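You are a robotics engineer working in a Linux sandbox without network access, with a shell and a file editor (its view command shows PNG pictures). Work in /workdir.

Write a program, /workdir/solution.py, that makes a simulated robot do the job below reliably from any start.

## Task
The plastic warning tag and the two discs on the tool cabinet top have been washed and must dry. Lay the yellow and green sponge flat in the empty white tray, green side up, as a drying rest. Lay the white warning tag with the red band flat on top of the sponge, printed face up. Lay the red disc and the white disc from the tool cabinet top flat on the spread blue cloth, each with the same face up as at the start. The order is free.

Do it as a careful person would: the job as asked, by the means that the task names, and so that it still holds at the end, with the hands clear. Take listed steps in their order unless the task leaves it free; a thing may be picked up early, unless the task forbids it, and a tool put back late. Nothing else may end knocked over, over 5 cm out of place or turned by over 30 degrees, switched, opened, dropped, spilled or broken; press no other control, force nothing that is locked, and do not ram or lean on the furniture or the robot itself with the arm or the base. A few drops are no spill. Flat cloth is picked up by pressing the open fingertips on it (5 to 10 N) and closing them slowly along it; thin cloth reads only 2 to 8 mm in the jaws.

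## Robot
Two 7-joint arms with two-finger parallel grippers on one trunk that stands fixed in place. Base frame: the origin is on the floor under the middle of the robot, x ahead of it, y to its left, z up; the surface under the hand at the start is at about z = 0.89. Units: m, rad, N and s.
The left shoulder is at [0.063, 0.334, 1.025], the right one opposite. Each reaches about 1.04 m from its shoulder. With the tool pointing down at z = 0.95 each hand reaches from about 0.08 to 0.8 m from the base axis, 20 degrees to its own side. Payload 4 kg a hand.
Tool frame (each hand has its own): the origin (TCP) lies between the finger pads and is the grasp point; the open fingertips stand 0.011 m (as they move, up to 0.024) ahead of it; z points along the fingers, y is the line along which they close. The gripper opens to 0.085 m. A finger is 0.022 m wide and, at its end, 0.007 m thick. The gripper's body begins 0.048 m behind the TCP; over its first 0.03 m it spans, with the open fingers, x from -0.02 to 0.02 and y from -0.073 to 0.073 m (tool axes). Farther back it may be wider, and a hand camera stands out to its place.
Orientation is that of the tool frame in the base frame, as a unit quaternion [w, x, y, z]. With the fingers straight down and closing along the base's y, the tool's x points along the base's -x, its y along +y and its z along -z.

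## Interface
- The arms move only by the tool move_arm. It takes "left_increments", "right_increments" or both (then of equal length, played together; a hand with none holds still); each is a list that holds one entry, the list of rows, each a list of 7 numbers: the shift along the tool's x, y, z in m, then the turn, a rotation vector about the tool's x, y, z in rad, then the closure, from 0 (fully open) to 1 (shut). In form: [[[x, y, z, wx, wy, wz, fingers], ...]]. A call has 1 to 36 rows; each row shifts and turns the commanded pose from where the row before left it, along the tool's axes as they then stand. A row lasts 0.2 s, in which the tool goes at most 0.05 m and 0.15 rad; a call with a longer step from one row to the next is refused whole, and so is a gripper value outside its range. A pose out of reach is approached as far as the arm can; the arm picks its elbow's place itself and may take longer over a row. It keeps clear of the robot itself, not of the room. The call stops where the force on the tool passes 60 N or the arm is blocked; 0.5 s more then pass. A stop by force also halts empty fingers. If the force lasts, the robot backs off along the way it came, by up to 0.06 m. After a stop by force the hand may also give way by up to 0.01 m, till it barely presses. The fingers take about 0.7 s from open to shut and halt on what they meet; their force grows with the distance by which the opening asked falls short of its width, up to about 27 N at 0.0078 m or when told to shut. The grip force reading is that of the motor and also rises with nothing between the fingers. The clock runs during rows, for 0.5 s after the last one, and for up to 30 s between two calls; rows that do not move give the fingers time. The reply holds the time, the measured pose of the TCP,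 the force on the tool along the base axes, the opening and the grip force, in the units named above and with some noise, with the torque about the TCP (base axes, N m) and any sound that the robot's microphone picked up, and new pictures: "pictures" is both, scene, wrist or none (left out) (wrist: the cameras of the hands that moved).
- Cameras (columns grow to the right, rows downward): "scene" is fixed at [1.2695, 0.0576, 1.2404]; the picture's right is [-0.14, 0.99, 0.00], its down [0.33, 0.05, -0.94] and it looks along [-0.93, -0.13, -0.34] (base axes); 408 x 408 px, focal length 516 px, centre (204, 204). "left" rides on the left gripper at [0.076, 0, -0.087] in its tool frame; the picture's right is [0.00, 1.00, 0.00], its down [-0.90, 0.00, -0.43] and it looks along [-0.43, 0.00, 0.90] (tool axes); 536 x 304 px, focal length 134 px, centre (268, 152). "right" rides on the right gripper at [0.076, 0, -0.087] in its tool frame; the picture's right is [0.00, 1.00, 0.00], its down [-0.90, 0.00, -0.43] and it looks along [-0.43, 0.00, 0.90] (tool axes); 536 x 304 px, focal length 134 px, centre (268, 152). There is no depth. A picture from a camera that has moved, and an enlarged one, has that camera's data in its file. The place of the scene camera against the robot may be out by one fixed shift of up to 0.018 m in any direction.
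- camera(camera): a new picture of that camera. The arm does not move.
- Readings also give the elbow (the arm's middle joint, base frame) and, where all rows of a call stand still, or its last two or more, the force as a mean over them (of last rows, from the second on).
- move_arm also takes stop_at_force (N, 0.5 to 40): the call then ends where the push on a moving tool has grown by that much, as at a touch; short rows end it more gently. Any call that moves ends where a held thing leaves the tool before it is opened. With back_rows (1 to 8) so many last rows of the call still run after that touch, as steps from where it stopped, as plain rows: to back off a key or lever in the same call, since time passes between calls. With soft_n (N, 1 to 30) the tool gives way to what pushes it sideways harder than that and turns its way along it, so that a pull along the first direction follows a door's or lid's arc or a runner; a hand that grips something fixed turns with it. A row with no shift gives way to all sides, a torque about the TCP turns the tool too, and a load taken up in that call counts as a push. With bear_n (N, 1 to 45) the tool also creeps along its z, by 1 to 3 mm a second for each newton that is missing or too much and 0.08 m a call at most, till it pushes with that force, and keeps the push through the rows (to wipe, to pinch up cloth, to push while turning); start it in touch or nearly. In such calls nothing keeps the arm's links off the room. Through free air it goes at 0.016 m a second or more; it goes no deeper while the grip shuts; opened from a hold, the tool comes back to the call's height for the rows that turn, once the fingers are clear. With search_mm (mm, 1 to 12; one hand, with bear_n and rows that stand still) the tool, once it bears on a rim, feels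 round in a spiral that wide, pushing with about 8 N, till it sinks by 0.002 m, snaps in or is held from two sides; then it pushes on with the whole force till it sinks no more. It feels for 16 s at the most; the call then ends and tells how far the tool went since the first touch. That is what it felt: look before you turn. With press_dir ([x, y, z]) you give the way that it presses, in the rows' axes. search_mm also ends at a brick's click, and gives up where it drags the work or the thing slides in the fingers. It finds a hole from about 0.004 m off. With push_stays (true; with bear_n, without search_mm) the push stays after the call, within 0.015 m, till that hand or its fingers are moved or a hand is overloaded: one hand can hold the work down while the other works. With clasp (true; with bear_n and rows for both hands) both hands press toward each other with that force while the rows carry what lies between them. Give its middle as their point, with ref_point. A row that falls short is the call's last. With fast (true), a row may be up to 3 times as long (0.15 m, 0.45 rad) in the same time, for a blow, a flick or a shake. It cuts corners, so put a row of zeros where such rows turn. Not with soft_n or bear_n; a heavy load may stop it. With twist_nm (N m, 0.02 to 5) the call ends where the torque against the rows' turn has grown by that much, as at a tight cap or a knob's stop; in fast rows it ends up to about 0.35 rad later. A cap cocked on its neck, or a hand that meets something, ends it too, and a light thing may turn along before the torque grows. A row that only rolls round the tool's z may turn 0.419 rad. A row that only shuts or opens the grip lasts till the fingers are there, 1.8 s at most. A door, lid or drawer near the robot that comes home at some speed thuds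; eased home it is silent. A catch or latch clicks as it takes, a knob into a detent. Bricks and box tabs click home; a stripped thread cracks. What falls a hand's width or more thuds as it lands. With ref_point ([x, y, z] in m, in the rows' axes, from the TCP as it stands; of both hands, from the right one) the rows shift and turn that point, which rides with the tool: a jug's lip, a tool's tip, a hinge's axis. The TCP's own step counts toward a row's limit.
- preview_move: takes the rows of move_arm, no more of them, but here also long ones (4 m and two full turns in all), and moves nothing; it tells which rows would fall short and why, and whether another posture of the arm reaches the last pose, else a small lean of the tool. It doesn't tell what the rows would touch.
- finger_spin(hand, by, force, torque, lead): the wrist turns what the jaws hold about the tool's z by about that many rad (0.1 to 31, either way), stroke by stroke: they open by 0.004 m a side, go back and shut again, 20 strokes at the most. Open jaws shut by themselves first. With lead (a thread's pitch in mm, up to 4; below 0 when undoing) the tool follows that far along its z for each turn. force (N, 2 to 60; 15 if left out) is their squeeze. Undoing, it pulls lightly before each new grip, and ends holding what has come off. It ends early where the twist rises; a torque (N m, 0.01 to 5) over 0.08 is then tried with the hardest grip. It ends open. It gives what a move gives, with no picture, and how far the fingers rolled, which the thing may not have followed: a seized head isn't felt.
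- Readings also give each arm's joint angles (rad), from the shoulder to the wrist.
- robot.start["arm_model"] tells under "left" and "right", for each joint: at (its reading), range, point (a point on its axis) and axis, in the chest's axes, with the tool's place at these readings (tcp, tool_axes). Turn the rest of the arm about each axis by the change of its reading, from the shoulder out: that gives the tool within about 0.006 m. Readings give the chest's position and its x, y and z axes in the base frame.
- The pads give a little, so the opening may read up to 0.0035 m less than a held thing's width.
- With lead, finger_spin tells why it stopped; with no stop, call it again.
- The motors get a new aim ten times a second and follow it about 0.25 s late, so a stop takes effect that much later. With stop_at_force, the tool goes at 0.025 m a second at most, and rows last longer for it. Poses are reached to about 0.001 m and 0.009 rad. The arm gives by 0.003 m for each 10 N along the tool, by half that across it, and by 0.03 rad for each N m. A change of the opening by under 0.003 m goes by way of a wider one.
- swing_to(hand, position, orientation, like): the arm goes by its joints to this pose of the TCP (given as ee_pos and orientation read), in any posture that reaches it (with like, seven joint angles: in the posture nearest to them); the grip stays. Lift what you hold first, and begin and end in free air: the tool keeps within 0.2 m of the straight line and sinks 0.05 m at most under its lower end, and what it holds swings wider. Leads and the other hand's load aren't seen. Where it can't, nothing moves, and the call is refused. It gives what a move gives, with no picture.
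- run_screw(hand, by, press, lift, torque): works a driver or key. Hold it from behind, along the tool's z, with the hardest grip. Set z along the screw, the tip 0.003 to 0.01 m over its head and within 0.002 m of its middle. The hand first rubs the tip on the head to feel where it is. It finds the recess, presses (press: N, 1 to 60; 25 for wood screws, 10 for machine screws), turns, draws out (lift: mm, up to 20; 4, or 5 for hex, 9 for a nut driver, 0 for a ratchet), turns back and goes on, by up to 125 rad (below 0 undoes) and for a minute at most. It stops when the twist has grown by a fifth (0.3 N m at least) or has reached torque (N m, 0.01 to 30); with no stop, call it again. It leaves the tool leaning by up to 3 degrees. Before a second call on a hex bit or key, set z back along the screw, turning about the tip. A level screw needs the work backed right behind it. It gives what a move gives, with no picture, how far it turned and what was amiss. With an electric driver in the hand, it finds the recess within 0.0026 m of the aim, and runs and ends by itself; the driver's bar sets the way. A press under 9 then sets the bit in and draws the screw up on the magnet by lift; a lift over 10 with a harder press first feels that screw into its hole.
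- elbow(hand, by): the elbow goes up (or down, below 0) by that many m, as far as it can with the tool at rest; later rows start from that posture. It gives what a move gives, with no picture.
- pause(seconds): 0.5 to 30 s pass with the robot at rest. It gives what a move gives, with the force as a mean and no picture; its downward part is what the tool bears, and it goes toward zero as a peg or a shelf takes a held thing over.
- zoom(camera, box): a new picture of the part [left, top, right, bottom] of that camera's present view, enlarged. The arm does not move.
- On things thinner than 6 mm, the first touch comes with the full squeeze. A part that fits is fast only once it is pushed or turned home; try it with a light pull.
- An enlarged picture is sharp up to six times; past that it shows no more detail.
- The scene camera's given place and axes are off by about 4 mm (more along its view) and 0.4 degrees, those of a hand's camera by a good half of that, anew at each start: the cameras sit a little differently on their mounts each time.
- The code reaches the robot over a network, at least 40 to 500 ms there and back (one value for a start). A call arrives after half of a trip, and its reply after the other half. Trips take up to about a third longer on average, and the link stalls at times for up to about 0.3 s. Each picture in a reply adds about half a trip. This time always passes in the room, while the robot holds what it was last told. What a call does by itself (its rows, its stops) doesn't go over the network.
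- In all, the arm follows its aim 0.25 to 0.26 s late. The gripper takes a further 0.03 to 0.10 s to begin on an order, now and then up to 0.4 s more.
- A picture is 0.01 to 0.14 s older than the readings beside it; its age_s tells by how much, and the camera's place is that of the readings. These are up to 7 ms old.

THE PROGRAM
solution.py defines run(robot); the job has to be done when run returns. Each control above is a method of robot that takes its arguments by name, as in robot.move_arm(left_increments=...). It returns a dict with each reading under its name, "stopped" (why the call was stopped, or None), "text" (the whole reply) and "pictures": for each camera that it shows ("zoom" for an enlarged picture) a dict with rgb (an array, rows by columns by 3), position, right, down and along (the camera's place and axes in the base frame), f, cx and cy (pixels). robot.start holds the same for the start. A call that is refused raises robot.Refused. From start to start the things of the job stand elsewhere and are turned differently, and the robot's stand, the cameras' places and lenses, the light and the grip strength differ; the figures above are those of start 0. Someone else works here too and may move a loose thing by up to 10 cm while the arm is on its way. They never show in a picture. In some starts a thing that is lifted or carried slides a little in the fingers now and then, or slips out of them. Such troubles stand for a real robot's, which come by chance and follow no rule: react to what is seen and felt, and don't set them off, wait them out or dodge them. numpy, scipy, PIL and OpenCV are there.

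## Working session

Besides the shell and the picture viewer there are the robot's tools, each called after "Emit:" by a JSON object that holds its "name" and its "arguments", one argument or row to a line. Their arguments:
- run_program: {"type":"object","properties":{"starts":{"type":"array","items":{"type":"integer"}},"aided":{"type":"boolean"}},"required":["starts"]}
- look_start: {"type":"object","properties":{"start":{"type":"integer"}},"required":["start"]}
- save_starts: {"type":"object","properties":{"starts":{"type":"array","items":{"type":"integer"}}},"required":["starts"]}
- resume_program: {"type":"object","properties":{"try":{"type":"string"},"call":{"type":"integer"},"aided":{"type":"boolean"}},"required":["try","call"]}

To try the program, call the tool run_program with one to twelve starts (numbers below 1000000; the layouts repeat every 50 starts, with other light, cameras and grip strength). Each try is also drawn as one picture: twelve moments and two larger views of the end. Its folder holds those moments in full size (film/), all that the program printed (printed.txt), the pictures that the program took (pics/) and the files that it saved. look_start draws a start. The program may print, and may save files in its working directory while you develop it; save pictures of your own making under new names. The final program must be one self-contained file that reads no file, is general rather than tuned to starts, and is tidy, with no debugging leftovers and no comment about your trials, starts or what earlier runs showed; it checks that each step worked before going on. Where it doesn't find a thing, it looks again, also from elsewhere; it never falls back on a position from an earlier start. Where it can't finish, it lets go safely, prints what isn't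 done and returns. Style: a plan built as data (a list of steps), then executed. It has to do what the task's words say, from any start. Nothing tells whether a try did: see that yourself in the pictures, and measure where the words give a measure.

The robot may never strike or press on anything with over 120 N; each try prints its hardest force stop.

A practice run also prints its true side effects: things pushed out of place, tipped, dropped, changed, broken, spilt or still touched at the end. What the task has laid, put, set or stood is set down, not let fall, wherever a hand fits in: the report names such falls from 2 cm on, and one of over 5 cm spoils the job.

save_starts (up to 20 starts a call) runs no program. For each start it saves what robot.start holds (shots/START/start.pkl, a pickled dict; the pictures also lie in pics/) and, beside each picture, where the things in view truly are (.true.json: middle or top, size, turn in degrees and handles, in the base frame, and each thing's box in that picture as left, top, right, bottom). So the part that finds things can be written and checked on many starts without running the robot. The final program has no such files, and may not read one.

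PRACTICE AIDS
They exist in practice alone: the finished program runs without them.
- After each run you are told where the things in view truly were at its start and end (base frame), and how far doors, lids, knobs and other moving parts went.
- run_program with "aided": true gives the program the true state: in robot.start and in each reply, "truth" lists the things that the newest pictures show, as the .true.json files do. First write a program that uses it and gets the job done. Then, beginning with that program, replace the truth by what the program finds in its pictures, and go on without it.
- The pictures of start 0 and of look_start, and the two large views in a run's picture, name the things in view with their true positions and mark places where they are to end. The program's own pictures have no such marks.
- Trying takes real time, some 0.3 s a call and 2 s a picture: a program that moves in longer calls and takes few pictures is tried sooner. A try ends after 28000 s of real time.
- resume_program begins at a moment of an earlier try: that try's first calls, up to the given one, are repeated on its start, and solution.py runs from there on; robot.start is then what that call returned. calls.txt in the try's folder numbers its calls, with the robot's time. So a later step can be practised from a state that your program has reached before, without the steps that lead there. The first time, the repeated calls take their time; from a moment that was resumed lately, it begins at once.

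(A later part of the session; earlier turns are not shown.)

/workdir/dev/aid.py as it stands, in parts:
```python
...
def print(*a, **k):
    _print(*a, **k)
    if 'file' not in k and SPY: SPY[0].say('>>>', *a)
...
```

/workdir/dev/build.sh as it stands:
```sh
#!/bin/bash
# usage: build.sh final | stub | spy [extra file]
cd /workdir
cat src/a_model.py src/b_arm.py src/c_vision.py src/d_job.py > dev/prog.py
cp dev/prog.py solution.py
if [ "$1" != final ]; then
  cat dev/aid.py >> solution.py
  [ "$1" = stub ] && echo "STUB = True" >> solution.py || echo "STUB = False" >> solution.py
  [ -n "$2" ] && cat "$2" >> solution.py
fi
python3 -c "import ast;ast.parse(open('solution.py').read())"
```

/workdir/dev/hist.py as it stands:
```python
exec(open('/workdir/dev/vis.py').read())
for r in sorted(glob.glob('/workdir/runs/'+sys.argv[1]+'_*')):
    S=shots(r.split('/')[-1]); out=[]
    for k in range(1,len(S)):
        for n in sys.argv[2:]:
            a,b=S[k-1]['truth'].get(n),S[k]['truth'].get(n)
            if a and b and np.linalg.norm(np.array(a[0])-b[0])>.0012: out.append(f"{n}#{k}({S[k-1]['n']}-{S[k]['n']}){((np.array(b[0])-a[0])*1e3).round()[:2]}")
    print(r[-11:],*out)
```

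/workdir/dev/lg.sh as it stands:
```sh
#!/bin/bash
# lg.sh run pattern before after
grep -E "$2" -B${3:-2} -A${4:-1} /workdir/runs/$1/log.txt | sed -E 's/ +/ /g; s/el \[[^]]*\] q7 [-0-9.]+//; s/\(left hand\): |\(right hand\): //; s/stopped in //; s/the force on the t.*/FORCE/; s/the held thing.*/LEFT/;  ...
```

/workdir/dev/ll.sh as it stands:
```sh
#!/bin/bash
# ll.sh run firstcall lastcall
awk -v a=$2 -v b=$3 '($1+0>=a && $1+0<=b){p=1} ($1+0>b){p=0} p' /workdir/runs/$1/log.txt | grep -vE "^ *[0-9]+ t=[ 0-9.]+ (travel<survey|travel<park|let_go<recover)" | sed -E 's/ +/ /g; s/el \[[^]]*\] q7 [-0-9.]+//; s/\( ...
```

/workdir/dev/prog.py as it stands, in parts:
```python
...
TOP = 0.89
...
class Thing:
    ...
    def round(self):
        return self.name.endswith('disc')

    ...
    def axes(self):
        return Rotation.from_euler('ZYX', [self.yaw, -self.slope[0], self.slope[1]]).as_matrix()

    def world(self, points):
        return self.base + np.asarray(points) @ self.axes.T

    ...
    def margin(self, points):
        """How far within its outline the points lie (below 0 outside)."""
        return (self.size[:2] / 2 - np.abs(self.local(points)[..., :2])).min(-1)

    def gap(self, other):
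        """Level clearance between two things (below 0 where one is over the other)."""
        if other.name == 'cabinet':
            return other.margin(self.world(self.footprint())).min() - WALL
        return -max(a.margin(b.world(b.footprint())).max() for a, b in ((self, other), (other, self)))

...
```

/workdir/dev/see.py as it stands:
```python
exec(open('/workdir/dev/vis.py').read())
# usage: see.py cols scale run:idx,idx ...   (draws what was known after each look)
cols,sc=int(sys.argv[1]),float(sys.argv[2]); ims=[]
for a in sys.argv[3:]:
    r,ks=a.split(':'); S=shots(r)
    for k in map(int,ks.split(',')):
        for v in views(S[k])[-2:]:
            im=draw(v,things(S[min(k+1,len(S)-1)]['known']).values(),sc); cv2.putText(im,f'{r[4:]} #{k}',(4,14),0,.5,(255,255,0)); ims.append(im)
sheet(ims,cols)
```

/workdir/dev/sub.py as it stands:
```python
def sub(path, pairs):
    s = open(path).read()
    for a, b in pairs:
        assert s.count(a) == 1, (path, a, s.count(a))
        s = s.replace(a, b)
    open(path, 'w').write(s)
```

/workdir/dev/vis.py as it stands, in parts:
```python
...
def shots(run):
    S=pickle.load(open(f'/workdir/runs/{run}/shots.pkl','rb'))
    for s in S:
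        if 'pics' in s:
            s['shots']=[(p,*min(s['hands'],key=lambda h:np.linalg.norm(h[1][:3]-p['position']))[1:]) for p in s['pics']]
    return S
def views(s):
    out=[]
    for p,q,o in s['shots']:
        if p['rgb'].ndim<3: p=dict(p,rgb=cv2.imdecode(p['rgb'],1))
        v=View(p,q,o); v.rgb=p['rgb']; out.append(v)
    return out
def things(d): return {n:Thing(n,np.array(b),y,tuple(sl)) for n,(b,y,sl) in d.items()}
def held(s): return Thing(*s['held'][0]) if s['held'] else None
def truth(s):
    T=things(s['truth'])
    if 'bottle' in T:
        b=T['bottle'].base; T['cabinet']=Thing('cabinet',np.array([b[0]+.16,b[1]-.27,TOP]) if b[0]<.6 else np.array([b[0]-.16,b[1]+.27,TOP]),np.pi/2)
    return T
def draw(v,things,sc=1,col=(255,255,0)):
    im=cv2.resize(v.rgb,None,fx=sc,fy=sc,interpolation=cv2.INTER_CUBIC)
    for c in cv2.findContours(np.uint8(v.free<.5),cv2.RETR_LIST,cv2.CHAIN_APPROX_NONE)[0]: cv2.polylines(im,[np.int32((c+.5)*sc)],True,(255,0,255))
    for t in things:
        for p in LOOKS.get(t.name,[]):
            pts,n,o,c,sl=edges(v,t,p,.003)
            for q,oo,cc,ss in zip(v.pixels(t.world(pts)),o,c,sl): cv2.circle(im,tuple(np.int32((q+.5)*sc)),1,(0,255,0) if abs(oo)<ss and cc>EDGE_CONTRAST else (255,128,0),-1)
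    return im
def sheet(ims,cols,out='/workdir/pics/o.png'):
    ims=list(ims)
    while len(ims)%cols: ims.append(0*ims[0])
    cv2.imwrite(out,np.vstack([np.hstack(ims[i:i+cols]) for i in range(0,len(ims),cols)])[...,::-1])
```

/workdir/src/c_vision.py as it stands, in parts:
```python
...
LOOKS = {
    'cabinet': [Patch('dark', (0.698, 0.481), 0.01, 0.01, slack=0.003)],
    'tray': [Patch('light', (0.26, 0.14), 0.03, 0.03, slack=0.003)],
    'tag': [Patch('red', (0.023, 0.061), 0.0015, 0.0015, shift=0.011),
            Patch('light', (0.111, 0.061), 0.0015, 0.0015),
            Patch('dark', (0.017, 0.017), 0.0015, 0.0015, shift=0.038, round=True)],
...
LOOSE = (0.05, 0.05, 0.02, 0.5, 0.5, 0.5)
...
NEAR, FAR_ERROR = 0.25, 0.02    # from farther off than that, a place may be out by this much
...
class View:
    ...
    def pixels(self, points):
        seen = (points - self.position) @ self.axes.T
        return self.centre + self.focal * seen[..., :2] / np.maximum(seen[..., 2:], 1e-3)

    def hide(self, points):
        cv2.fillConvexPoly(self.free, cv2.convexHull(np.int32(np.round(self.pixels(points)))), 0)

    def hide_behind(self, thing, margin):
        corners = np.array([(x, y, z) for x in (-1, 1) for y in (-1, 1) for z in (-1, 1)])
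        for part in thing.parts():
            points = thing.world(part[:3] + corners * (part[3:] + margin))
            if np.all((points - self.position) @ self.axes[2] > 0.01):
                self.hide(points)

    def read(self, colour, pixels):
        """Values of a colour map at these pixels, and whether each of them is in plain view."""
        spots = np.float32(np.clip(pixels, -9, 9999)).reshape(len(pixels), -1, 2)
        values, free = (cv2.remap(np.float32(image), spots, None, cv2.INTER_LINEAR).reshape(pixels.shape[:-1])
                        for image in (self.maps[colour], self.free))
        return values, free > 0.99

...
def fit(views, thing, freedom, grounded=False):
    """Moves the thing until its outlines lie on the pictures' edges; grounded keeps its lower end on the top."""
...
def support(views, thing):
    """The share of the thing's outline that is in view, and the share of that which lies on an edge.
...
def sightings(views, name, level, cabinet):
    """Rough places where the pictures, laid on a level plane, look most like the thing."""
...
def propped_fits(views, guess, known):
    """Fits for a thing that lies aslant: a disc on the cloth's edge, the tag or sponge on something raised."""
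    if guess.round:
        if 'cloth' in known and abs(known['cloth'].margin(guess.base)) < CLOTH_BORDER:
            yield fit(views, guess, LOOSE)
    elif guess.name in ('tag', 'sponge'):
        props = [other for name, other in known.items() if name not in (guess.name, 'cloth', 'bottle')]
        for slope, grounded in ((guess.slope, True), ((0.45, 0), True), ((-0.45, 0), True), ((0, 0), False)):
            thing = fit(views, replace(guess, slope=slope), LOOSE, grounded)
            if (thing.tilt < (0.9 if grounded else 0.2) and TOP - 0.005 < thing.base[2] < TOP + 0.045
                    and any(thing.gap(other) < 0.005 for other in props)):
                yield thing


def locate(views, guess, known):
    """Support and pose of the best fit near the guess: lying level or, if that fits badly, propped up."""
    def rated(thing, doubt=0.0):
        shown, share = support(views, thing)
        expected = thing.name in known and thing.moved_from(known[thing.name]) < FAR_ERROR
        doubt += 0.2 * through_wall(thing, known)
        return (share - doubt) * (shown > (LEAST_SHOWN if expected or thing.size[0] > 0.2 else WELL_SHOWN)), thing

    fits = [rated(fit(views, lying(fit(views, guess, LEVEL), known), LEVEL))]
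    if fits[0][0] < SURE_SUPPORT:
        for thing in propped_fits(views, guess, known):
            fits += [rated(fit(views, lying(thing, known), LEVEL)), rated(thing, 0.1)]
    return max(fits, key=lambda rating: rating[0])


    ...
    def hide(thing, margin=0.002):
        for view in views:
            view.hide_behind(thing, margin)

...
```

Emit:
{"name": "run_program", "arguments": {
  "starts": [2,3,7,9,11,13],
  "aided": true
}}

```text
start 2: the program ran to its end; ended at 567 s after 270 calls; force stops 0; side effects: none; picture: runs/014_start2/film.png
truly, at the start (base frame, m): sponge middle [0.511, 0.233, 0.906]; white stock tray top [0.378, -0.074, 0.893], turned -90.0 degrees; warning tag middle [0.614, 0.28, 0.891], turned 16.0 degrees; red disc middle [0.623, 0.113, 0.892], turned 173.0 degrees; microfibre cloth middle [0.624, -0.168, 0.893]; white disc middle [0.708, 0.084, 0.892], turned -22.0 degrees; spray bottle trigger middle [0.369, 0.319, 1.07], turned to -0.0 degrees (shut 0.0, open 20.0); spray bottle middle [0.38, 0.29, 1.002], turned -70.0 degrees; stock tray middle [0.378, -0.074, 0.905], turned -90.0 degrees; top tool cabinet drawer middle [0.653, 0.02, 0.776], slid to 0.0 (shut 0.0, open 0.415)
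truly, at the end (base frame, m): sponge middle [0.372, -0.074, 0.91]; white stock tray top [0.373, -0.074, 0.893], turned -90.0 degrees; warning tag middle [0.377, -0.074, 0.927], turned 89.0 degrees; red disc middle [0.69, -0.166, 0.898], turned -175.0 degrees; microfibre cloth middle [0.623, -0.167, 0.893]; white disc middle [0.619, -0.169, 0.898], turned -20.0 degrees; spray bottle trigger middle [0.369, 0.319, 1.07], turned to -0.0 degrees (shut 0.0, open 20.0); spray bottle middle [0.38, 0.29, 1.002], turned -70.0 degrees; stock tray middle [0.373, -0.074, 0.905], turned -90.0 degrees
truly, parts that move: spray bottle trigger turns from 0 (shut) to 20 (open) degrees: -0 at the start, -0 to -0 on the way, -0 at the end; top tool cabinet drawer slides from 0 (shut) to 415 (open) mm: 0 at the start, 0 to 0 on the way, 0 at the end; emergency stop button slides from 0 (shut) to 8 (open) mm: 0 at the start, 0 to 0 on the way, 0 at the end; main switch turns from 0 (shut) to 90 (open) degrees: 90 at the start, 90 to 90 on the way, 90 at the end
setback: the right hand stopped in row 11 (right hand): the held thing left the tool; the commanded pose is now the measured one
setback: the red disc was not lifted
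setback: FORCED DROP of the red disc at margin 0.017
setback: FORCED DROP of the white disc at margin -0.002
setback: FORCED DROP of the sponge at margin -0.020
setback: FORCED DROP of the sponge at margin 0.003
setback: FORCED DROP of the tag at margin -0.017
setback: FORCED DROP of the tag at margin 0.038
done: the red disc flat on the cloth
done: the white disc flat on the cloth
done: the sponge flat in the tray, green side up
done: the tag flat on the sponge, printed face up

start 3: the program ran to its end; ended at 467 s after 245 calls; force stops 0; side effects: none; picture: runs/014_start3/film.png
truly, at the start (base frame, m): sponge middle [0.571, 0.084, 0.906]; white stock tray top [0.41, -0.03, 0.893], turned 90.0 degrees; warning tag middle [0.654, 0.209, 0.891], turned -13.0 degrees; red disc middle [0.582, -0.039, 0.892], turned 113.0 degrees; microfibre cloth middle [0.623, -0.218, 0.893]; white disc middle [0.712, 0.006, 0.892], turned 161.0 degrees; spray bottle trigger middle [0.37, 0.269, 1.07], turned to -0.0 degrees (shut 0.0, open 20.0); spray bottle middle [0.38, 0.24, 1.002], turned -70.0 degrees; stock tray middle [0.41, -0.03, 0.905], turned 90.0 degrees
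truly, at the end (base frame, m): sponge middle [0.41, -0.028, 0.91]; white stock tray top [0.409, -0.03, 0.893], turned 90.0 degrees; warning tag middle [0.41, -0.028, 0.927], turned -92.0 degrees; red disc middle [0.654, -0.22, 0.898], turned 108.0 degrees; microfibre cloth middle [0.624, -0.218, 0.893]; white disc middle [0.661, -0.148, 0.898], turned 154.0 degrees; spray bottle trigger middle [0.37, 0.269, 1.07], turned to -0.0 degrees (shut 0.0, open 20.0); spray bottle middle [0.38, 0.24, 1.002], turned -70.0 degrees; stock tray middle [0.409, -0.03, 0.905], turned 90.0 degrees
truly, parts that move: spray bottle trigger turns from 0 (shut) to 20 (open) degrees: -0 at the start, -0 to -0 on the way, -0 at the end; top tool cabinet drawer slides from 0 (shut) to 415 (open) mm: 0 at the start, 0 to 0 on the way, 0 at the end; second tool cabinet drawer slides from 0 (shut) to 415 (open) mm: 0 at the start, 0 to 0 on the way, 0 at the end
setback: FORCED DROP of the red disc at margin 0.006
setback: FORCED DROP of the red disc at margin 0.018
setback: FORCED DROP of the white disc at margin 0.012
setback: FORCED DROP of the sponge at margin -0.030
setback: FORCED DROP of the sponge at margin 0.001
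setback: FORCED DROP of the tag at margin -0.021
setback: FORCED DROP of the tag at margin 0.025
done: the red disc flat on the cloth
done: the white disc flat on the cloth
done: the sponge flat in the tray, green side up
done: the tag flat on the sponge, printed face up

start 7: the program ran to its end; ended at 546 s after 261 calls; force stops 0; side effects: none; picture: runs/014_start7/film.png
truly, at the start (base frame, m): sponge middle [0.607, 0.236, 0.906]; white stock tray top [0.39, -0.092, 0.893], turned -89.0 degrees; warning tag middle [0.731, 0.176, 0.891], turned -8.0 degrees; red disc middle [0.536, -0.083, 0.892], turned 35.0 degrees; microfibre cloth middle [0.624, -0.268, 0.893]; white disc middle [0.6, -0.07, 0.892], turned -86.0 degrees; spray bottle trigger middle [0.369, 0.219, 1.07], turned to -0.0 degrees (shut 0.0, open 20.0); spray bottle middle [0.38, 0.19, 1.002], turned -70.0 degrees; stock tray middle [0.39, -0.092, 0.905], turned -89.0 degrees
truly, at the end (base frame, m): sponge middle [0.391, -0.088, 0.91]; white stock tray top [0.386, -0.089, 0.893], turned -89.0 degrees; warning tag middle [0.393, -0.086, 0.927], turned 89.0 degrees; red disc middle [0.654, -0.269, 0.898], turned 34.0 degrees; microfibre cloth middle [0.622, -0.268, 0.893]; white disc middle [0.655, -0.199, 0.898], turned -86.0 degrees; spray bottle trigger middle [0.369, 0.219, 1.07], turned to -0.0 degrees (shut 0.0, open 20.0); spray bottle middle [0.38, 0.19, 1.002], turned -70.0 degrees; stock tray middle [0.386, -0.089, 0.905], turned -89.0 degrees; top tool cabinet drawer middle [0.653, -0.08, 0.776], slid to 0.0 (shut 0.0, open 0.415)
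truly, parts that move: spray bottle trigger turns from 0 (shut) to 20 (open) degrees: -0 at the start, -0 to -0 on the way, -0 at the end; top tool cabinet drawer slides from 0 (shut) to 415 (open) mm: 0 at the start, 0 to 0 on the way, 0 at the end; second tool cabinet drawer slides from 0 (shut) to 415 (open) mm: 0 at the start, 0 to 0 on the way, 0 at the end; third tool cabinet drawer slides from 0 (shut) to 415 (open) mm: 0 at the start, 0 to 0 on the way, 0 at the end
setback: FORCED DROP of the red disc at margin -0.007
setback: FORCED DROP of the red disc at margin 0.026
setback: the right hand stopped in row 7 (right hand): the held thing left the tool; the commanded pose is now the measured one
setback: FORCED DROP of the sponge at margin -0.009
setback: FORCED DROP of the sponge at margin 0.030
setback: the left hand stopped in row 10 (left hand): the held thing left the tool; the commanded pose is now the measured one
setback: FORCED DROP of the tag at margin -0.016
setback: FORCED DROP of the tag at margin 0.032
done: the red disc flat on the cloth
done: the white disc flat on the cloth
done: the sponge flat in the tray, green side up
done: the tag flat on the sponge, printed face up

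start 9: the program ran to its end; ended at 500 s after 248 calls; force stops 0; side effects: none; picture: runs/014_start9/film.png
truly, at the start (base frame, m): sponge middle [0.579, 0.27, 0.906]; white stock tray top [0.41, -0.03, 0.893], turned 90.0 degrees; warning tag middle [0.64, 0.171, 0.891], turned 114.0 degrees; red disc middle [0.61, -0.048, 0.892], turned 18.0 degrees; microfibre cloth middle [0.624, -0.218, 0.893]; white disc middle [0.725, -0.032, 0.892], turned -10.0 degrees; spray bottle trigger middle [0.369, 0.269, 1.07], turned to -0.0 degrees (shut 0.0, open 20.0); spray bottle middle [0.38, 0.24, 1.002], turned -70.0 degrees; stock tray middle [0.41, -0.03, 0.905], turned 90.0 degrees; top tool cabinet drawer middle [0.653, -0.03, 0.776], slid to 0.0 (shut 0.0, open 0.415)
truly, at the end (base frame, m): sponge middle [0.415, -0.04, 0.91]; white stock tray top [0.409, -0.03, 0.893], turned 90.0 degrees; warning tag middle [0.418, -0.039, 0.927], turned 86.0 degrees; red disc middle [0.655, -0.215, 0.898], turned 14.0 degrees; microfibre cloth middle [0.626, -0.212, 0.893]; white disc middle [0.663, -0.144, 0.898], turned -16.0 degrees; spray bottle trigger middle [0.369, 0.269, 1.07], turned to -0.0 degrees (shut 0.0, open 20.0); spray bottle middle [0.38, 0.24, 1.002], turned -70.0 degrees; stock tray middle [0.409, -0.03, 0.905], turned 90.0 degrees
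truly, parts that move: spray bottle trigger turns from 0 (shut) to 20 (open) degrees: -0 at the start, -0 to -0 on the way, -0 at the end; top tool cabinet drawer slides from 0 (shut) to 415 (open) mm: 0 at the start, 0 to 0 on the way, 0 at the end; second tool cabinet drawer slides from 0 (shut) to 415 (open) mm: 0 at the start, 0 to 0 on the way, 0 at the end; parts scale tare button slides from 0 (shut) to 2 (open) mm: -0 at the start, -0 to -0 on the way, -0 at the end
setback: FORCED DROP of the red disc at margin -0.001
setback: FORCED DROP of the red disc at margin 0.018
setback: FORCED DROP of the white disc at margin 0.005
setback: FORCED DROP of the sponge at margin -0.034
setback: FORCED DROP of the sponge at margin 0.026
setback: FORCED DROP of the tag at margin -0.024
setback: FORCED DROP of the tag at margin 0.037
done: the red disc flat on the cloth
done: the white disc flat on the cloth
done: the sponge flat in the tray, green side up
done: the tag flat on the sponge, printed face up

start 11: the program ran to its end; ended at 666 s after 303 calls; force stops 0; side effects: none; picture: runs/014_start11/film.png
truly, at the start (base frame, m): sponge middle [0.535, 0.153, 0.906]; white stock tray top [0.382, -0.064, 0.893], turned -95.0 degrees; warning tag middle [0.682, 0.069, 0.891], turned -78.0 degrees; red disc middle [0.535, 0.034, 0.892], turned -7.0 degrees; microfibre cloth middle [0.624, -0.268, 0.893]; white disc middle [0.743, -0.013, 0.892], turned -139.0 degrees; spray bottle trigger middle [0.369, 0.219, 1.07], turned to -0.0 degrees (shut 0.0, open 20.0); spray bottle middle [0.38, 0.19, 1.002], turned -70.0 degrees; stock tray middle [0.382, -0.064, 0.905], turned -95.0 degrees; top tool cabinet drawer middle [0.653, -0.08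, 0.776], slid to 0.0 (shut 0.0, open 0.415)
truly, at the end (base frame, m): sponge middle [0.385, -0.065, 0.91]; white stock tray top [0.382, -0.064, 0.893], turned -96.0 degrees; warning tag middle [0.357, -0.055, 0.927], turned -103.0 degrees; red disc middle [0.62, -0.269, 0.898], turned -10.0 degrees; microfibre cloth middle [0.621, -0.266, 0.893]; white disc middle [0.621, -0.198, 0.898], turned -144.0 degrees; spray bottle trigger middle [0.369, 0.219, 1.07], turned to -0.0 degrees (shut 0.0, open 20.0); spray bottle middle [0.38, 0.19, 1.002], turned -70.0 degrees; stock tray middle [0.382, -0.064, 0.905], turned -96.0 degrees; top tool cabinet drawer middle [0.653, -0.08, 0.776], slid to 0.0 (shut 0.0, open 0.415)
truly, parts that move: spray bottle trigger turns from 0 (shut) to 20 (open) degrees: -0 at the start, -0 to -0 on the way, -0 at the end; top tool cabinet drawer slides from 0 (shut) to 415 (open) mm: 0 at the start, 0 to 0 on the way, 0 at the end
setback: FORCED DROP of the red disc at margin -0.001
setback: FORCED DROP of the red disc at margin 0.013
setback: FORCED DROP of the white disc at margin 0.004
setback: FORCED DROP of the sponge at margin -0.031
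setback: FORCED DROP of the sponge at margin 0.016
setback: FORCED DROP of the tag at margin -0.021
setback: FORCED DROP of the tag at margin 0.020
setback: no good grasp on the tag
setback: the tag is not where it was
done: the red disc flat on the cloth
done: the white disc flat on the cloth
done: the sponge flat in the tray, green side up
done: the tag flat on the sponge, printed face up

start 13: the program ran to its end; ended at 427 s after 206 calls; force stops 0; side effects: none; picture: runs/014_start13/film.png
truly, at the start (base frame, m): sponge middle [0.598, 0.256, 0.906]; white stock tray top [0.41, -0.03, 0.893], turned 90.0 degrees; warning tag middle [0.707, -0.032, 0.891], turned 95.0 degrees; red disc middle [0.584, 0.02, 0.892], turned -59.0 degrees; microfibre cloth middle [0.623, -0.218, 0.893]; white disc middle [0.72, 0.077, 0.892], turned 106.0 degrees; spray bottle trigger middle [0.37, 0.269, 1.07], turned to -0.0 degrees (shut 0.0, open 20.0); spray bottle middle [0.38, 0.24, 1.002], turned -70.0 degrees; stock tray middle [0.41, -0.03, 0.905], turned 90.0 degrees
truly, at the end (base frame, m): sponge middle [0.418, -0.02, 0.91]; white stock tray top [0.407, -0.03, 0.893], turned 90.0 degrees; warning tag middle [0.433, -0.02, 0.927], turned 92.0 degrees; red disc middle [0.658, -0.147, 0.898], turned -77.0 degrees; microfibre cloth middle [0.624, -0.218, 0.893]; white disc middle [0.657, -0.216, 0.898], turned 105.0 degrees; spray bottle trigger middle [0.37, 0.269, 1.07], turned to -0.0 degrees (shut 0.0, open 20.0); spray bottle middle [0.38, 0.24, 1.002], turned -70.0 degrees; stock tray middle [0.407, -0.03, 0.905], turned 90.0 degrees
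truly, parts that move: spray bottle trigger turns from 0 (shut) to 20 (open) degrees: -0 at the start, -0 to -0 on the way, -0 at the end; top tool cabinet drawer slides from 0 (shut) to 415 (open) mm: 0 at the start, 0 to 0 on the way, 0 at the end; second tool cabinet drawer slides from 0 (shut) to 415 (open) mm: 0 at the start, 0 to 0 on the way, 0 at the end; third tool cabinet drawer slides from 0 (shut) to 415 (open) mm: 0 at the start, 0 to 0 on the way, 0 at the end; emergency stop button slides from 0 (shut) to 8 (open) mm: 0 at the start, 0 to 0 on the way, 0 at the end; main switch turns from 0 (shut) to 90 (open) degrees: 90 at the start, 90 to 90 on the way, 90 at the end
setback: the red disc is not where it was
setback: FORCED DROP of the red disc at margin -0.000
setback: FORCED DROP of the red disc at margin 0.019
setback: FORCED DROP of the white disc at margin 0.010
setback: FORCED DROP of the sponge at margin -0.001
setback: FORCED DROP of the sponge at margin 0.038
setback: FORCED DROP of the tag at margin -0.020
setback: FORCED DROP of the tag at margin 0.046
done: the red disc flat on the cloth
done: the white disc flat on the cloth
done: the sponge flat in the tray, green side up
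done: the tag flat on the sponge, printed face up
```

```bash
cd /workdir && dev/ll.sh 014_start11 238 303 | cut -c1-170; python3 dev/hist.py 014 tray
```

```text
238 approach r n= 3 [0.476 -0.071 0.968 6.246 0.301] F [-0.2 0.4 -0.9] w 0.0784 g 0.1  
239 travel<approach r n= 3 [0.486 -0.08 0.974 6.037 0.298] F [0.1 -0.2 -0.1] w 0.0784 g 0.1  
240 look#50 x1 5.3s tag[15 3 -26]-5/[-4. -6.]t15 tra[2 -1 0]0 
>>> setback: no good grasp on the tag
246 look#51 x2 1.1s spo[1 0 -1]-0 tag[-2 -2 1]2/[-0. -0.]t15 tra[2 -1 0]0 
248 travel<approach r n=12 [0.472 -0.072 1.002 6.194 0.299] F [-0.3 -0.5 -0.8] w 0.0785 g 0.0  
249 look#52 x1 4.8s tag[12 -4 -21]4/[-8. 8.]t15 tra[2 -1 0]1
250 travel<approach r n= 2 [0.485 -0.072 0.975 6.236 0.293] F [0.3 -0.3 -0.5] w 0.0785 g 0.2  
251 look#53 x1 4.5s tag[12 -5 -22]6/[-7. 9.]t15 tra[2 -1 0]0
252 approach r n=13 [0.487 -0.072 0.926 6.262 0.295] F [-0.2 -0.6 0.2] w 0.0785 g 0.1  
253 look#54 x1 4.7s tag[19 -7 -22]12/[-5. 11.]t15 tra[1 -1 0]1
254 approach r n= 3 [0.487 -0.073 0.966 6.262 0.297] F [-0.8 -0.6 0.8] w 0.0785 g 0.1  
255 travel<approach r n= 2 [0.482 -0.072 0.976 6.361 0.302] F [-0.5 0.4 -0.2] w 0.0785 g 0.0  
256 look#55 x1 4.6s tag[15 -2 -25]3/[-7. -1.]t15 tra[2 0 0]0 
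257 approach r n=14 [0.475 -0.072 0.924 6.215 0.299] F [-0.1 0.4 0.6] w 0.0785 g 0.0  
258 look#56 x1 5.6s tra[1 -1 0]1
>>> setback: the tag is not where it was
264 look#57 x2 2.7s spo[0 0 -1]-0 tag[-2 -2 1]2/[-0. -0.]t15 tra[1 -1 0]1 
266 travel<approach r n=12 [0.471 -0.069 1.003 6.192 0.296] F [-0.1 -0.4 0.9] w 0.0782 g 0.1  
267 look#58 x1 8.3s tag[12 -4 -21]5/[-8. 8.]t15 tra[2 -1 0]0
268 travel<approach r n= 2 [0.486 -0.075 0.975 6.242 0.293] F [-0.1 -0.1 0.1] w 0.0782 g 0.1  
269 look#59 x1 7.1s tag[14 -6 -26]4/[-4. 5.]t15 tra[2 0 0]0
270 approach r n=13 [0.489 -0.075 0.923 6.24 0.299] F [0.8 -0.4 0.3] w 0.0782 g 0.0  
271 look#60 x1 7.0s tag[13 -6 -14]3/[-9. 1.]t15 tra[1 -1 0]0
272 approach r n= 3 [0.489 -0.075 0.965 6.241 0.299] F [-0.6 0. 0.3] w 0.0782 g 0.1  
273 travel<approach r n= 2 [0.476 -0.076 0.983 6.225 0.299] F [-0.5 -0.9 0.1] w 0.0782 g 0.1  
274 look#61 x1 7.3s tag[14 -4 -22]5/[-7. 8.]t15 tra[2 0 0]1
275 approach r n=15 [0.476 -0.071 0.926 6.24 0.299] F [-0.7 0.3 0. ] w 0.0782 g 0.0  
276 look#62 x1 7.9s tag[46 -15 -25]-163/[-0. -15.]t15 tra[1 -1 0]1
277 approach r n= 3 [0.475 -0.071 0.967 6.24 0.299] F [-0.5 0.3 -0.4] w 0.0782 g 0.0  
278 travel<approach r n= 3 [0.485 -0.081 0.975 6.444 0.298] F [0.5 -0.1 -0.3] w 0.0782 g 0.0  
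279 look#63 x1 7.0s tag[13 1 -23]3/[-6. 8.]t15 tra[2 0 0]0 
280 travel<approach r n= 3 [0.472 -0.068 0.974 6.218 0.299] F [-0.7 0.1 1.2] w 0.0782 g 0.1  
281 look#64 x1 6.5s tag[15 -5 -22]6/[-7. 7.]t15 tra[2 -1 0]0
282 approach r n=12 [0.477 -0.073 0.929 6.265 0.291] F [0.7 -0.3 1. ] w 0.0782 g 0.1  
283 look#65 x1 5.9s tag[20 -5 -21]9/[-8. 8.]t15 tra[1 -1 0]1
284 pick r n= 2 [0.482 -0.072 0.928 6.316 0.301] F [0.1 0.5 0.1] w 0.0782 g 0.0  
285 feel_down<pick r n=16 [0.482 -0.071 0.913 6.316 0.301] F [0.4 -0.9 0.3] w 0.0782 g 0.1  
286 pick r n= 3 [0.48 -0.071 0.917 6.316 0.301] F [0.1 0.6 -0.5] w 0.0611 g 34.1  
287 pick r n= 3 [0.48 -0.071 0.917 6.316 0.301] F [-0.2 -0.1 -0.2] w 0.0611 g 33.5  
288 pick r n= 4 [0.48 -0.071 0.933 6.316 0.301] F [0.9 -0.4 -0.1] w 0.0611 g 34.0  
289 travel<carry r n= 9 [0.407 -0.065 0.953 6.183 0.444] F [-0.5 1.1 0. ] w 0.0611 g 34.1  
290 look#66 x1 0.2s 
291 look#67 x1 0.2s tra[1 0 0]0
292 carry r n= 3 [0.408 -0.065 0.953 6.183 0.444] F [-0.2 -0.2 0. ] w 0.0611 g 33.7  
293 put r n= 1 [0.407 -0.065 0.953 6.185 0.434] F [-0.1 -1. -0.4] w 0.0611 g 34.0  
294 put r n= 1 [0.406 -0.064 0.95 6.184 0.431] F [-0.3 -0.1 0.2] w 0.0611 g 33.9  
295 feel_down<put r n=15 [0.406 -0.063 0.941 6.184 0.431] F [0.3 -1. 1.7] w 0.0612 g 34.4  row 13 FORCE
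296 put r n= 2 [0.406 -0.064 0.942 6.184 0.434] F [0.4 0. 1.4] w 0.0612 g 32.9  
297 let_go<put r n= 3 [0.406 -0.064 0.942 6.184 0.434] F [-0.1 -0.1 0.1] w 0.078 g 0.1  
298 let_go<put r n= 4 [0.407 -0.064 1.002 6.184 0.431] F [-0.1 -1.2 0.5] w 0.078 g 0.0  
299 look#68 x1 2.0s tag[4 0 -1]0 tra[3 -1 0]0
303 look#69 x2 1.1s spo[1 2 -1]5 tag[4 0 -1]0 tra[3 -1 0]0 
>>> done: the red disc flat on the cloth
>>> done: the white disc flat on the cloth
>>> done: the sponge flat in the tray, green side up
>>> done: the tag flat on the sponge, printed face up
014_start11
014_start13 tray#24(125-138)[-3.  0.]
/014_start2 tray#26(139-152)[-3.  1.] tray#29(157-164)[-2. -1.]
/014_start3
/014_start7 tray#27(140-153)[-4.  0.] tray#47(241-248)[0. 3.]
/014_start9
```

```bash
cd /workdir && cat > dev/t10.py <<'EOF'
exec(open('/workdir/dev/vis.py').read())
ims=[]
for a in sys.argv[1:]:
    r,k,n=a.split(':'); S=shots(r); s=S[int(k)]; v=views(s)[-1]; T=truth(s); t=T[n]
    K=things(S[min(int(k)+1,len(S)-1)]['known'])
    c=np.int32(v.pixels(t.base)*3)
    for th in ([K[n]] if n in K else [],):
        im=np.pad(draw(v,th,3),((300,300),(300,300),(0,0))); ims.append(im[c[1]+100:c[1]+500,c[0]+100:c[0]+500].copy())
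    m=np.uint8(np.clip(v.maps[LOOKS[n][0].colour],0,1)*255); m=cv2.resize(m,None,fx=3,fy=3,interpolation=cv2.INTER_NEAREST)
    m=np.pad(np.dstack([m]*3),((300,300),(300,300),(0,0))); ims.append(m[c[1]+100:c[1]+500,c[0]+100:c[0]+500].copy())
    print(a,t.base,np.degrees(t.yaw),np.degrees(t.tilt))
sheet(ims,4)
EOF
python3 dev/t10.py 014_start11:52:tag 014_start11:54:tag 014_start11:60:tag 014_start11:67:tag
```

```text
014_start11:52:tag [ 0.435 -0.067  0.924] -6.999999999999997 14.999999999999998
014_start11:54:tag [ 0.435 -0.067  0.924] -6.999999999999997 14.999999999999998
014_start11:60:tag [ 0.435 -0.067  0.924] -6.999999999999997 14.999999999999998
014_start11:67:tag [ 0.359 -0.056  0.957] -11.000000000000004 7.0
```

View /workdir/pics/o.png

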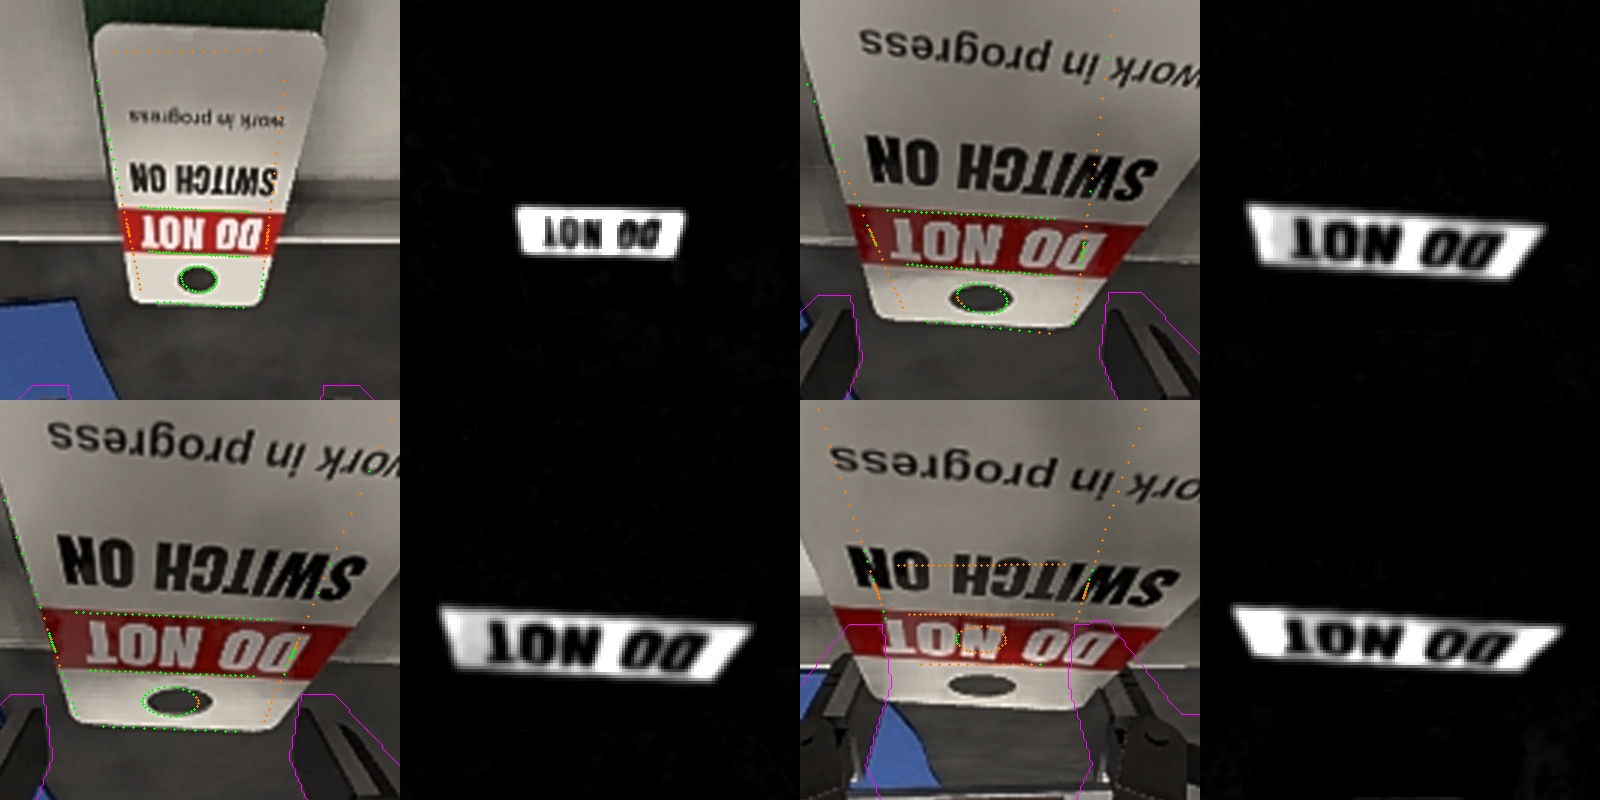

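```bash
cd /workdir && python3 - <<'EOF'
exec(open('dev/sub.py').read())
s=open('src/c_vision.py').read()
a=s.index("        for slope, grounded in (("); b=s.index("def locate(")
s=s[:a]+'''        for slope in dict.fromkeys([guess.slope, (0.4, 0), (-0.4, 0), (0, 0)]):
            # The sponge's outline tells its tilt badly, but it cannot lie aslant without an end down.
            grounded = guess.name == 'sponge' and np.hypot(*slope) > 0.1
            thing = fit(views, replace(guess, slope=slope), LOOSE, grounded)
            if (thing.tilt < (0.9 if grounded or guess.name == 'tag' else 0.2) and -0.005 < thing.base[2] - TOP < 0.045
                    and any(thing.gap(other) < 0.005 for other in props)):
                yield thing


'''+s[b:]
open('src/c_vision.py','w').write(s)
EOF
python3 dev/replay.py '014_start1*' | cut -c1-900 & python3 dev/replay.py '014_start[2-9]' | cut -c1-900; wait; python3 dev/replay.py '013_start[35]' | cut -c1-900; dev/build.sh spy
```

```text
014_start11 70 48s #21whi[ 1 -8 -1]-0t0/0 #21red[  2 -15  -1]-0t0/0 #21unseen-spo #22spo[  2  -5 -15]3t0/0 #30unseen-spo #34unseen-tag #39unseen-tag #66unseen-tag #67unseen-tag
014_start13 38 37s #20Hspo[ -1 -11  -2]0t0/0 #24spo[ -9  -2 -14]-1t0/0 #27whi[-192  278   -2]-0t0/0
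014_start2 52 35s #1bot[14 -8  0]2t0/0 #15whi[ 0  0 -5]-0t0/14 #22unseen-spo #41tra[-45 102   0]-0t0/0 #41spo[-4 51 19]13t36/0 #41Htag[ -3 -12  -5]1t0/0
014_start3 49 44s #23spo[  5  -3 -16]0t0/0 #35unseen-tag #40unseen-tag #42tag[-1 -1  0]0t0/6 #44tag[-2 -1  0]0t0/6 #45unseen-tag #46Htag[-4 -2 -4]1t0/6
014_start7 51 44s #1bot[ 0 -4  0]10t0/0 #4red[-2 -2 -4]-0t0/11 #5red[-3 -3 -4]-0t0/11 #6red[-3 -4 -4]-0t0/11 #22whi[ 4 -9 -1]-0t0/0 #30unseen-spo #38whi[  5 -10  -1]-0t0/0 #39tag[-4 -2  7]1t18/18 #42unseen-tag #47unseen-tag
014_start9 49 34s #23spo[  3  -2 -18]-0t0/0 #31unseen-spo #40unseen-tag #45unseen-tag
013_start3 87 52s #10clo[-1 33  0]-3t0/0 #10Hred[ 1 -8 -6]-0t0/7 #11Hred[ 0 -8 -7]-0t0/6
013_start5 51 33s #11Hred[ 1 -2 -7]-0t0/6 #21Hwhi[ 1 -3 -8]-0t0/10 #32unseen-spo #38tag[ 0  0 -9]0t18/21 #42tag[ 0  1 -9]0t16/18 #46Htag[-1  5 -8]0t0/1 #47Htag[-7  0 -8]0t0/1 #48Htag[-5  0 -6]0t0/4
```

```bash
cd /workdir && dev/lg.sh 014_start13 'look#2[678] ' 0 0; dev/lg.sh 014_start2 'look#4[0-3] ' 0 0;  python3 dev/see.py 2 1.5 014_start13:27,28 014_start2:41,42
```

```text
143 look#26 x1 0.3s tag[-2 1 0]-0 whi[0 -5 -1]-0
--
151 look#27 x1 0.6s clo[-2 0 0]1 red[0 -4 -1]-0 tag[0 -3 0]0 tra[1 2 0]0 whi[-192 278 -2]-0
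152 look#28 x1 0.2s red[-1 -1 -1]-0 tag[-1 2 0]0
218 look#40 x1 0.5s clo[0 -2 0]0 tag[-1 0 -1]1 tra[1 0 0]-0 whi[2 -3 -1]-0
--
225 look#41 x1 0.9s clo[0 -2 0]0 red[-1 -2 -1]-0 tag[-3 -12 -5]1 tra[-45 102 0]-0 whi[2 -3 -1]-0
226 look#42 x1 0.1s clo[0 -2 0]0 tag[-4 0 -5]1
--
229 look#43 x1 0.2s spo[0 -2 -1]-1 tag[-4 -1 -5]1 tra[0 -2 0]-0
```

View /workdir/pics/o.png

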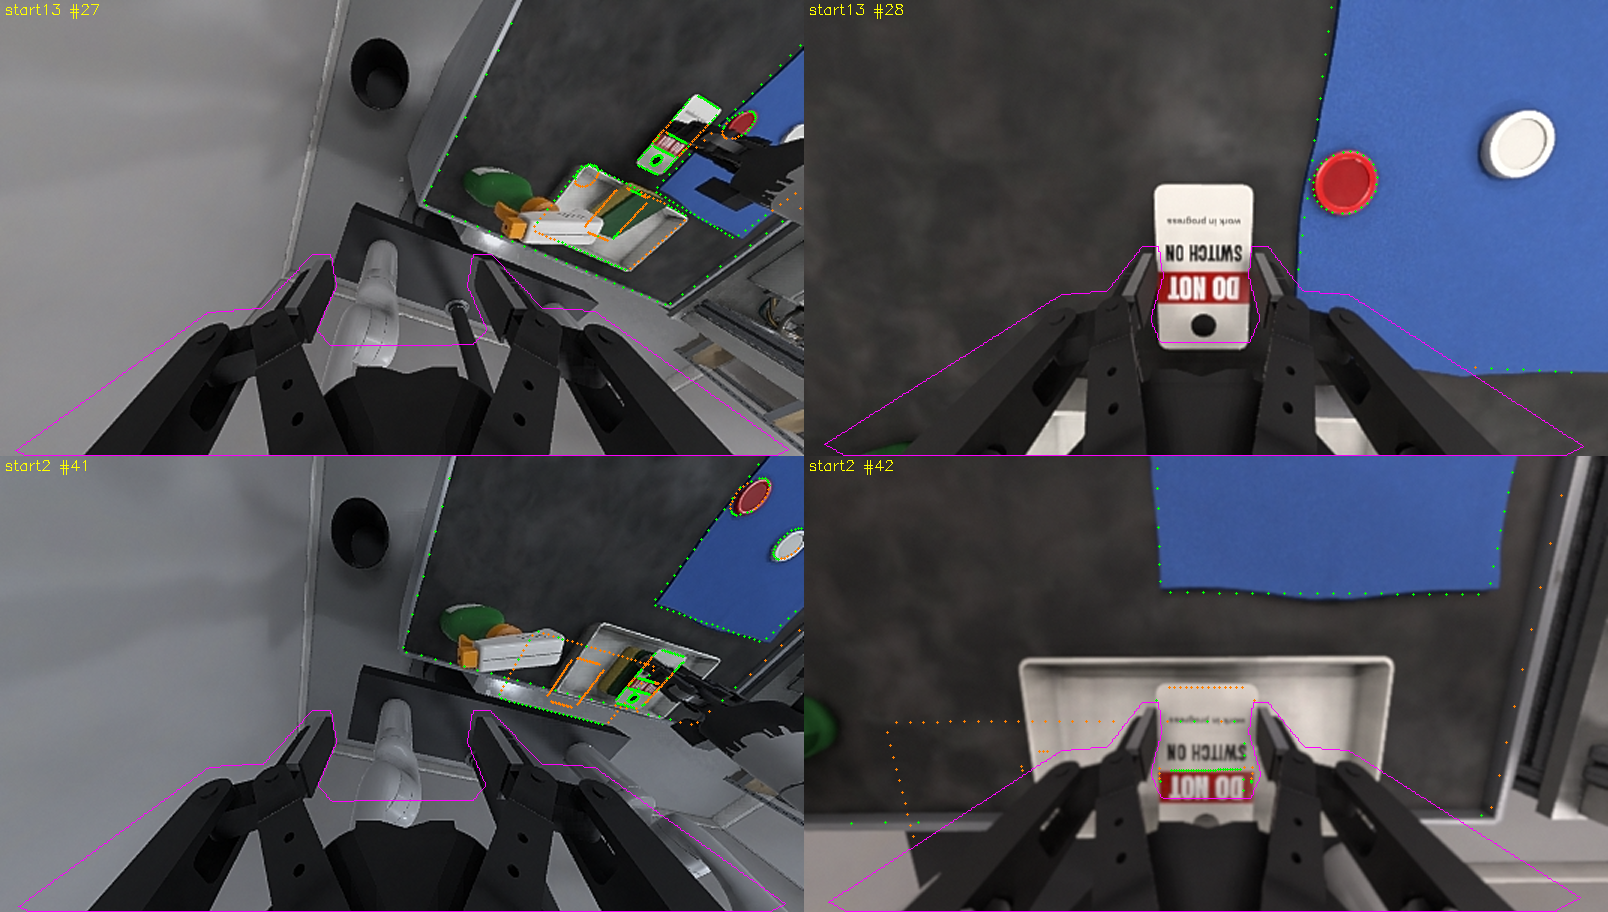

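```bash
cd /workdir && cat > dev/t11.py <<'EOF'
exec(open('/workdir/dev/vis.py').read())
from collections import defaultdict
import copy
TR=defaultdict(list); FA=defaultdict(list)
for r in sorted(glob.glob('/workdir/runs/'+sys.argv[1])):
    S=shots(r.split('/')[-1])
    for k,s in enumerate(S):
        multi=len(s['shots'])>1
        if not multi and k%3: continue
        V=views(s); T=truth(s); K=things(S[min(k+1,len(S)-1)]['known']); h=held(s)
        if 'bottle' in K:
            for v in V: v.hide_behind(K['bottle'],.012)
        if h:
            for v in V: v.hide_behind(h,.002)
        for n in LOOKS:
            if n not in T or n not in K or h and h.name==n or n=='cabinet' and not multi: continue
            if n=='sponge' and T['tag'].base[2]>.91: continue
            K2={a:b for a,b in K.items() if a!=n}
            if np.linalg.norm(K[n].base-T[n].base)<.03 and support(V,K[n])[0]>.6:
                sc,t=locate(V,K[n],K2); far=min(np.linalg.norm(v.position-t.base) for v in V)>NEAR
                if sc>0: TR[n,'multi' if multi else 'far' if far else 'near'].append((sc,r[-11:],k))
            if n=='cabinet': continue
            V2=[copy.copy(v) for v in V]
            for v in V2:
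                v.free=v.free.copy()
                c=T[n].world(np.array([(x,y,z) for x in(-1,1) for y in(-1,1) for z in(0,2)])*(T[n].size/2+.004))
                if ((c-v.position)@v.axes[2]>.01).all(): v.hide(c)
            best=0
            for g in sightings(V2,n,TOP,K.get('cabinet')):
                sc,t=locate(V2,g,K2)
                if np.linalg.norm(t.base-T[n].base)>.025 and K['cabinet'].margin(t.base)>0: best=max(best,sc)
            FA[n,'multi' if multi else 'single'].append((best,r[-11:],k))
for k in sorted(TR): a=sorted(TR[k]); print('true ',k,len(a),np.percentile([x[0] for x in a],[0,2,10,50]).round(2),a[0][1:])
for k in sorted(FA): a=sorted(FA[k]); print('false',k,len(a),np.percentile([x[0] for x in a],[50,90,98,100]).round(2),a[-1][1:])
EOF
(timeout 560 python3 dev/t11.py '014_*' > /tmp/a.txt &  timeout 560 python3 dev/t11.py '012_*' > /tmp/b.txt; wait); cat /tmp/a.txt; echo; cat /tmp/b.txt
```

```text
true  ('cabinet', 'multi') 66 [0.93 0.94 0.96 0.99] ('014_start11', 0)
true  ('cloth', 'far') 1 [1. 1. 1. 1.] ('/014_start7', 45)
true  ('cloth', 'multi') 66 [0.89 0.91 0.96 1.  ] ('/014_start2', 35)
true  ('cloth', 'near') 3 [0.98 0.98 0.99 1.  ] ('/014_start9', 12)
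true  ('red disc', 'far') 9 [0.79 0.82 0.96 1.  ] ('014_start13', 27)
true  ('red disc', 'multi') 66 [1. 1. 1. 1.] ('/014_start2', 0)
true  ('red disc', 'near') 20 [1. 1. 1. 1.] ('/014_start2', 6)
true  ('sponge', 'far') 2 [1. 1. 1. 1.] ('/014_start2', 33)
true  ('sponge', 'multi') 50 [0.86 0.88 0.9  1.  ] ('/014_start9', 23)
true  ('sponge', 'near') 15 [0.9 0.9 0.9 0.9] ('/014_start2', 24)
true  ('tag', 'far') 6 [0.97 0.97 0.97 0.98] ('/014_start9', 24)
true  ('tag', 'multi') 66 [0.78 0.8  0.87 0.98] ('/014_start3', 1)
true  ('tag', 'near') 25 [0.73 0.79 0.86 0.97] ('014_start11', 60)
true  ('tray', 'far') 3 [0.92 0.92 0.93 0.98] ('/014_start2', 36)
true  ('tray', 'multi') 66 [0.82 0.86 0.88 0.98] ('/014_start2', 23)
true  ('tray', 'near') 5 [0.88 0.88 0.88 0.96] ('/014_start2', 27)
true  ('white disc', 'far') 9 [1. 1. 1. 1.] ('/014_start2', 24)
true  ('white disc', 'multi') 66 [1. 1. 1. 1.] ('/014_start2', 0)
true  ('white disc', 'near') 24 [1. 1. 1. 1.] ('/014_start2', 3)
false ('cloth', 'multi') 66 [0. 0. 0. 0.] ('014_start13', 37)
false ('cloth', 'single') 80 [0.   0.01 0.35 0.41] ('014_start13', 30)
false ('red disc', 'multi') 66 [0.52 0.64 0.67 0.71] ('/014_start3', 0)
false ('red disc', 'single') 70 [0.   0.47 0.63 0.83] ('/014_start9', 39)
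false ('sponge', 'multi') 50 [0.   0.74 0.87 0.88] ('014_start13', 0)
false ('sponge', 'single') 56 [0. 0. 0. 0.] ('014_start13', 27)
false ('tag', 'multi') 66 [0.15 0.22 0.28 0.31] ('014_start13', 13)
false ('tag', 'single') 68 [0.18 0.41 0.54 0.57] ('/014_start3', 9)
false ('tray', 'multi') 66 [0.17 0.28 0.31 0.31] ('/014_start3', 28)
false ('tray', 'single') 80 [0.15 0.41 0.54 0.71] ('014_start13', 12)
false ('white disc', 'multi') 66 [0.63 0.71 0.75 0.75] ('/014_start3', 23)
false ('white disc', 'single') 75 [0.46 0.62 0.76 0.85] ('/014_start9', 45)

true  ('cabinet', 'multi') 29 [0.9  0.9  0.91 0.98] ('012_start14', 29)
true  ('cloth', 'far') 2 [1. 1. 1. 1.] ('012_start32', 18)
true  ('cloth', 'multi') 29 [1. 1. 1. 1.] ('/012_start0', 0)
true  ('cloth', 'near') 2 [0.98 0.98 0.98 0.99] ('012_start28', 6)
true  ('red disc', 'far') 4 [1. 1. 1. 1.] ('012_start14', 12)
true  ('red disc', 'multi') 29 [1. 1. 1. 1.] ('/012_start0', 0)
true  ('red disc', 'near') 14 [1. 1. 1. 1.] ('/012_start0', 3)
true  ('sponge', 'far') 5 [1. 1. 1. 1.] ('/012_start0', 12)
true  ('sponge', 'multi') 18 [1. 1. 1. 1.] ('/012_start0', 0)
true  ('sponge', 'near') 8 [1. 1. 1. 1.] ('/012_start0', 18)
true  ('tag', 'far') 3 [0.95 0.96 0.96 0.99] ('012_start14', 6)
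true  ('tag', 'multi') 29 [0.86 0.86 0.88 0.98] ('012_start32', 22)
true  ('tag', 'near') 12 [0.88 0.89 0.97 0.98] ('012_start14', 24)
true  ('tray', 'far') 3 [1. 1. 1. 1.] ('/012_start8', 33)
true  ('tray', 'multi') 29 [0.86 0.91 0.96 1.  ] ('012_start14', 21)
true  ('tray', 'near') 9 [0.84 0.85 0.88 1.  ] ('012_start32', 15)
true  ('white disc', 'far') 2 [1. 1. 1. 1.] ('/012_start8', 33)
true  ('white disc', 'multi') 29 [1. 1. 1. 1.] ('/012_start0', 0)
true  ('white disc', 'near') 17 [1. 1. 1. 1.] ('/012_start0', 3)
false ('cloth', 'multi') 29 [0. 0. 0. 0.] ('012_start32', 22)
false ('cloth', 'single') 47 [0.   0.04 0.54 0.68] ('012_start28', 9)
false ('red disc', 'multi') 29 [0.54 0.63 0.68 0.68] ('012_start32', 1)
false ('red disc', 'single') 45 [0.   0.41 0.53 0.54] ('/012_start8', 36)
false ('sponge', 'multi') 18 [0.   0.73 0.85 0.88] ('/012_start8', 0)
false ('sponge', 'single') 36 [0.   0.   0.06 0.19] ('012_start14', 24)
false ('tag', 'multi') 29 [0.08 0.2  0.3  0.33] ('/012_start6', 26)
false ('tag', 'single') 41 [0.14 0.38 0.51 0.53] ('/012_start0', 3)
false ('tray', 'multi') 29 [0.29 0.53 0.53 0.53] ('012_start14', 34)
false ('tray', 'single') 47 [0.19 0.46 0.69 0.74] ('/012_start6', 21)
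false ('white disc', 'multi') 29 [0.5  0.72 0.73 0.74] ('/012_start8', 21)
false ('white disc', 'single') 44 [0.43 0.6  0.69 0.72] ('/012_start8', 3)
```

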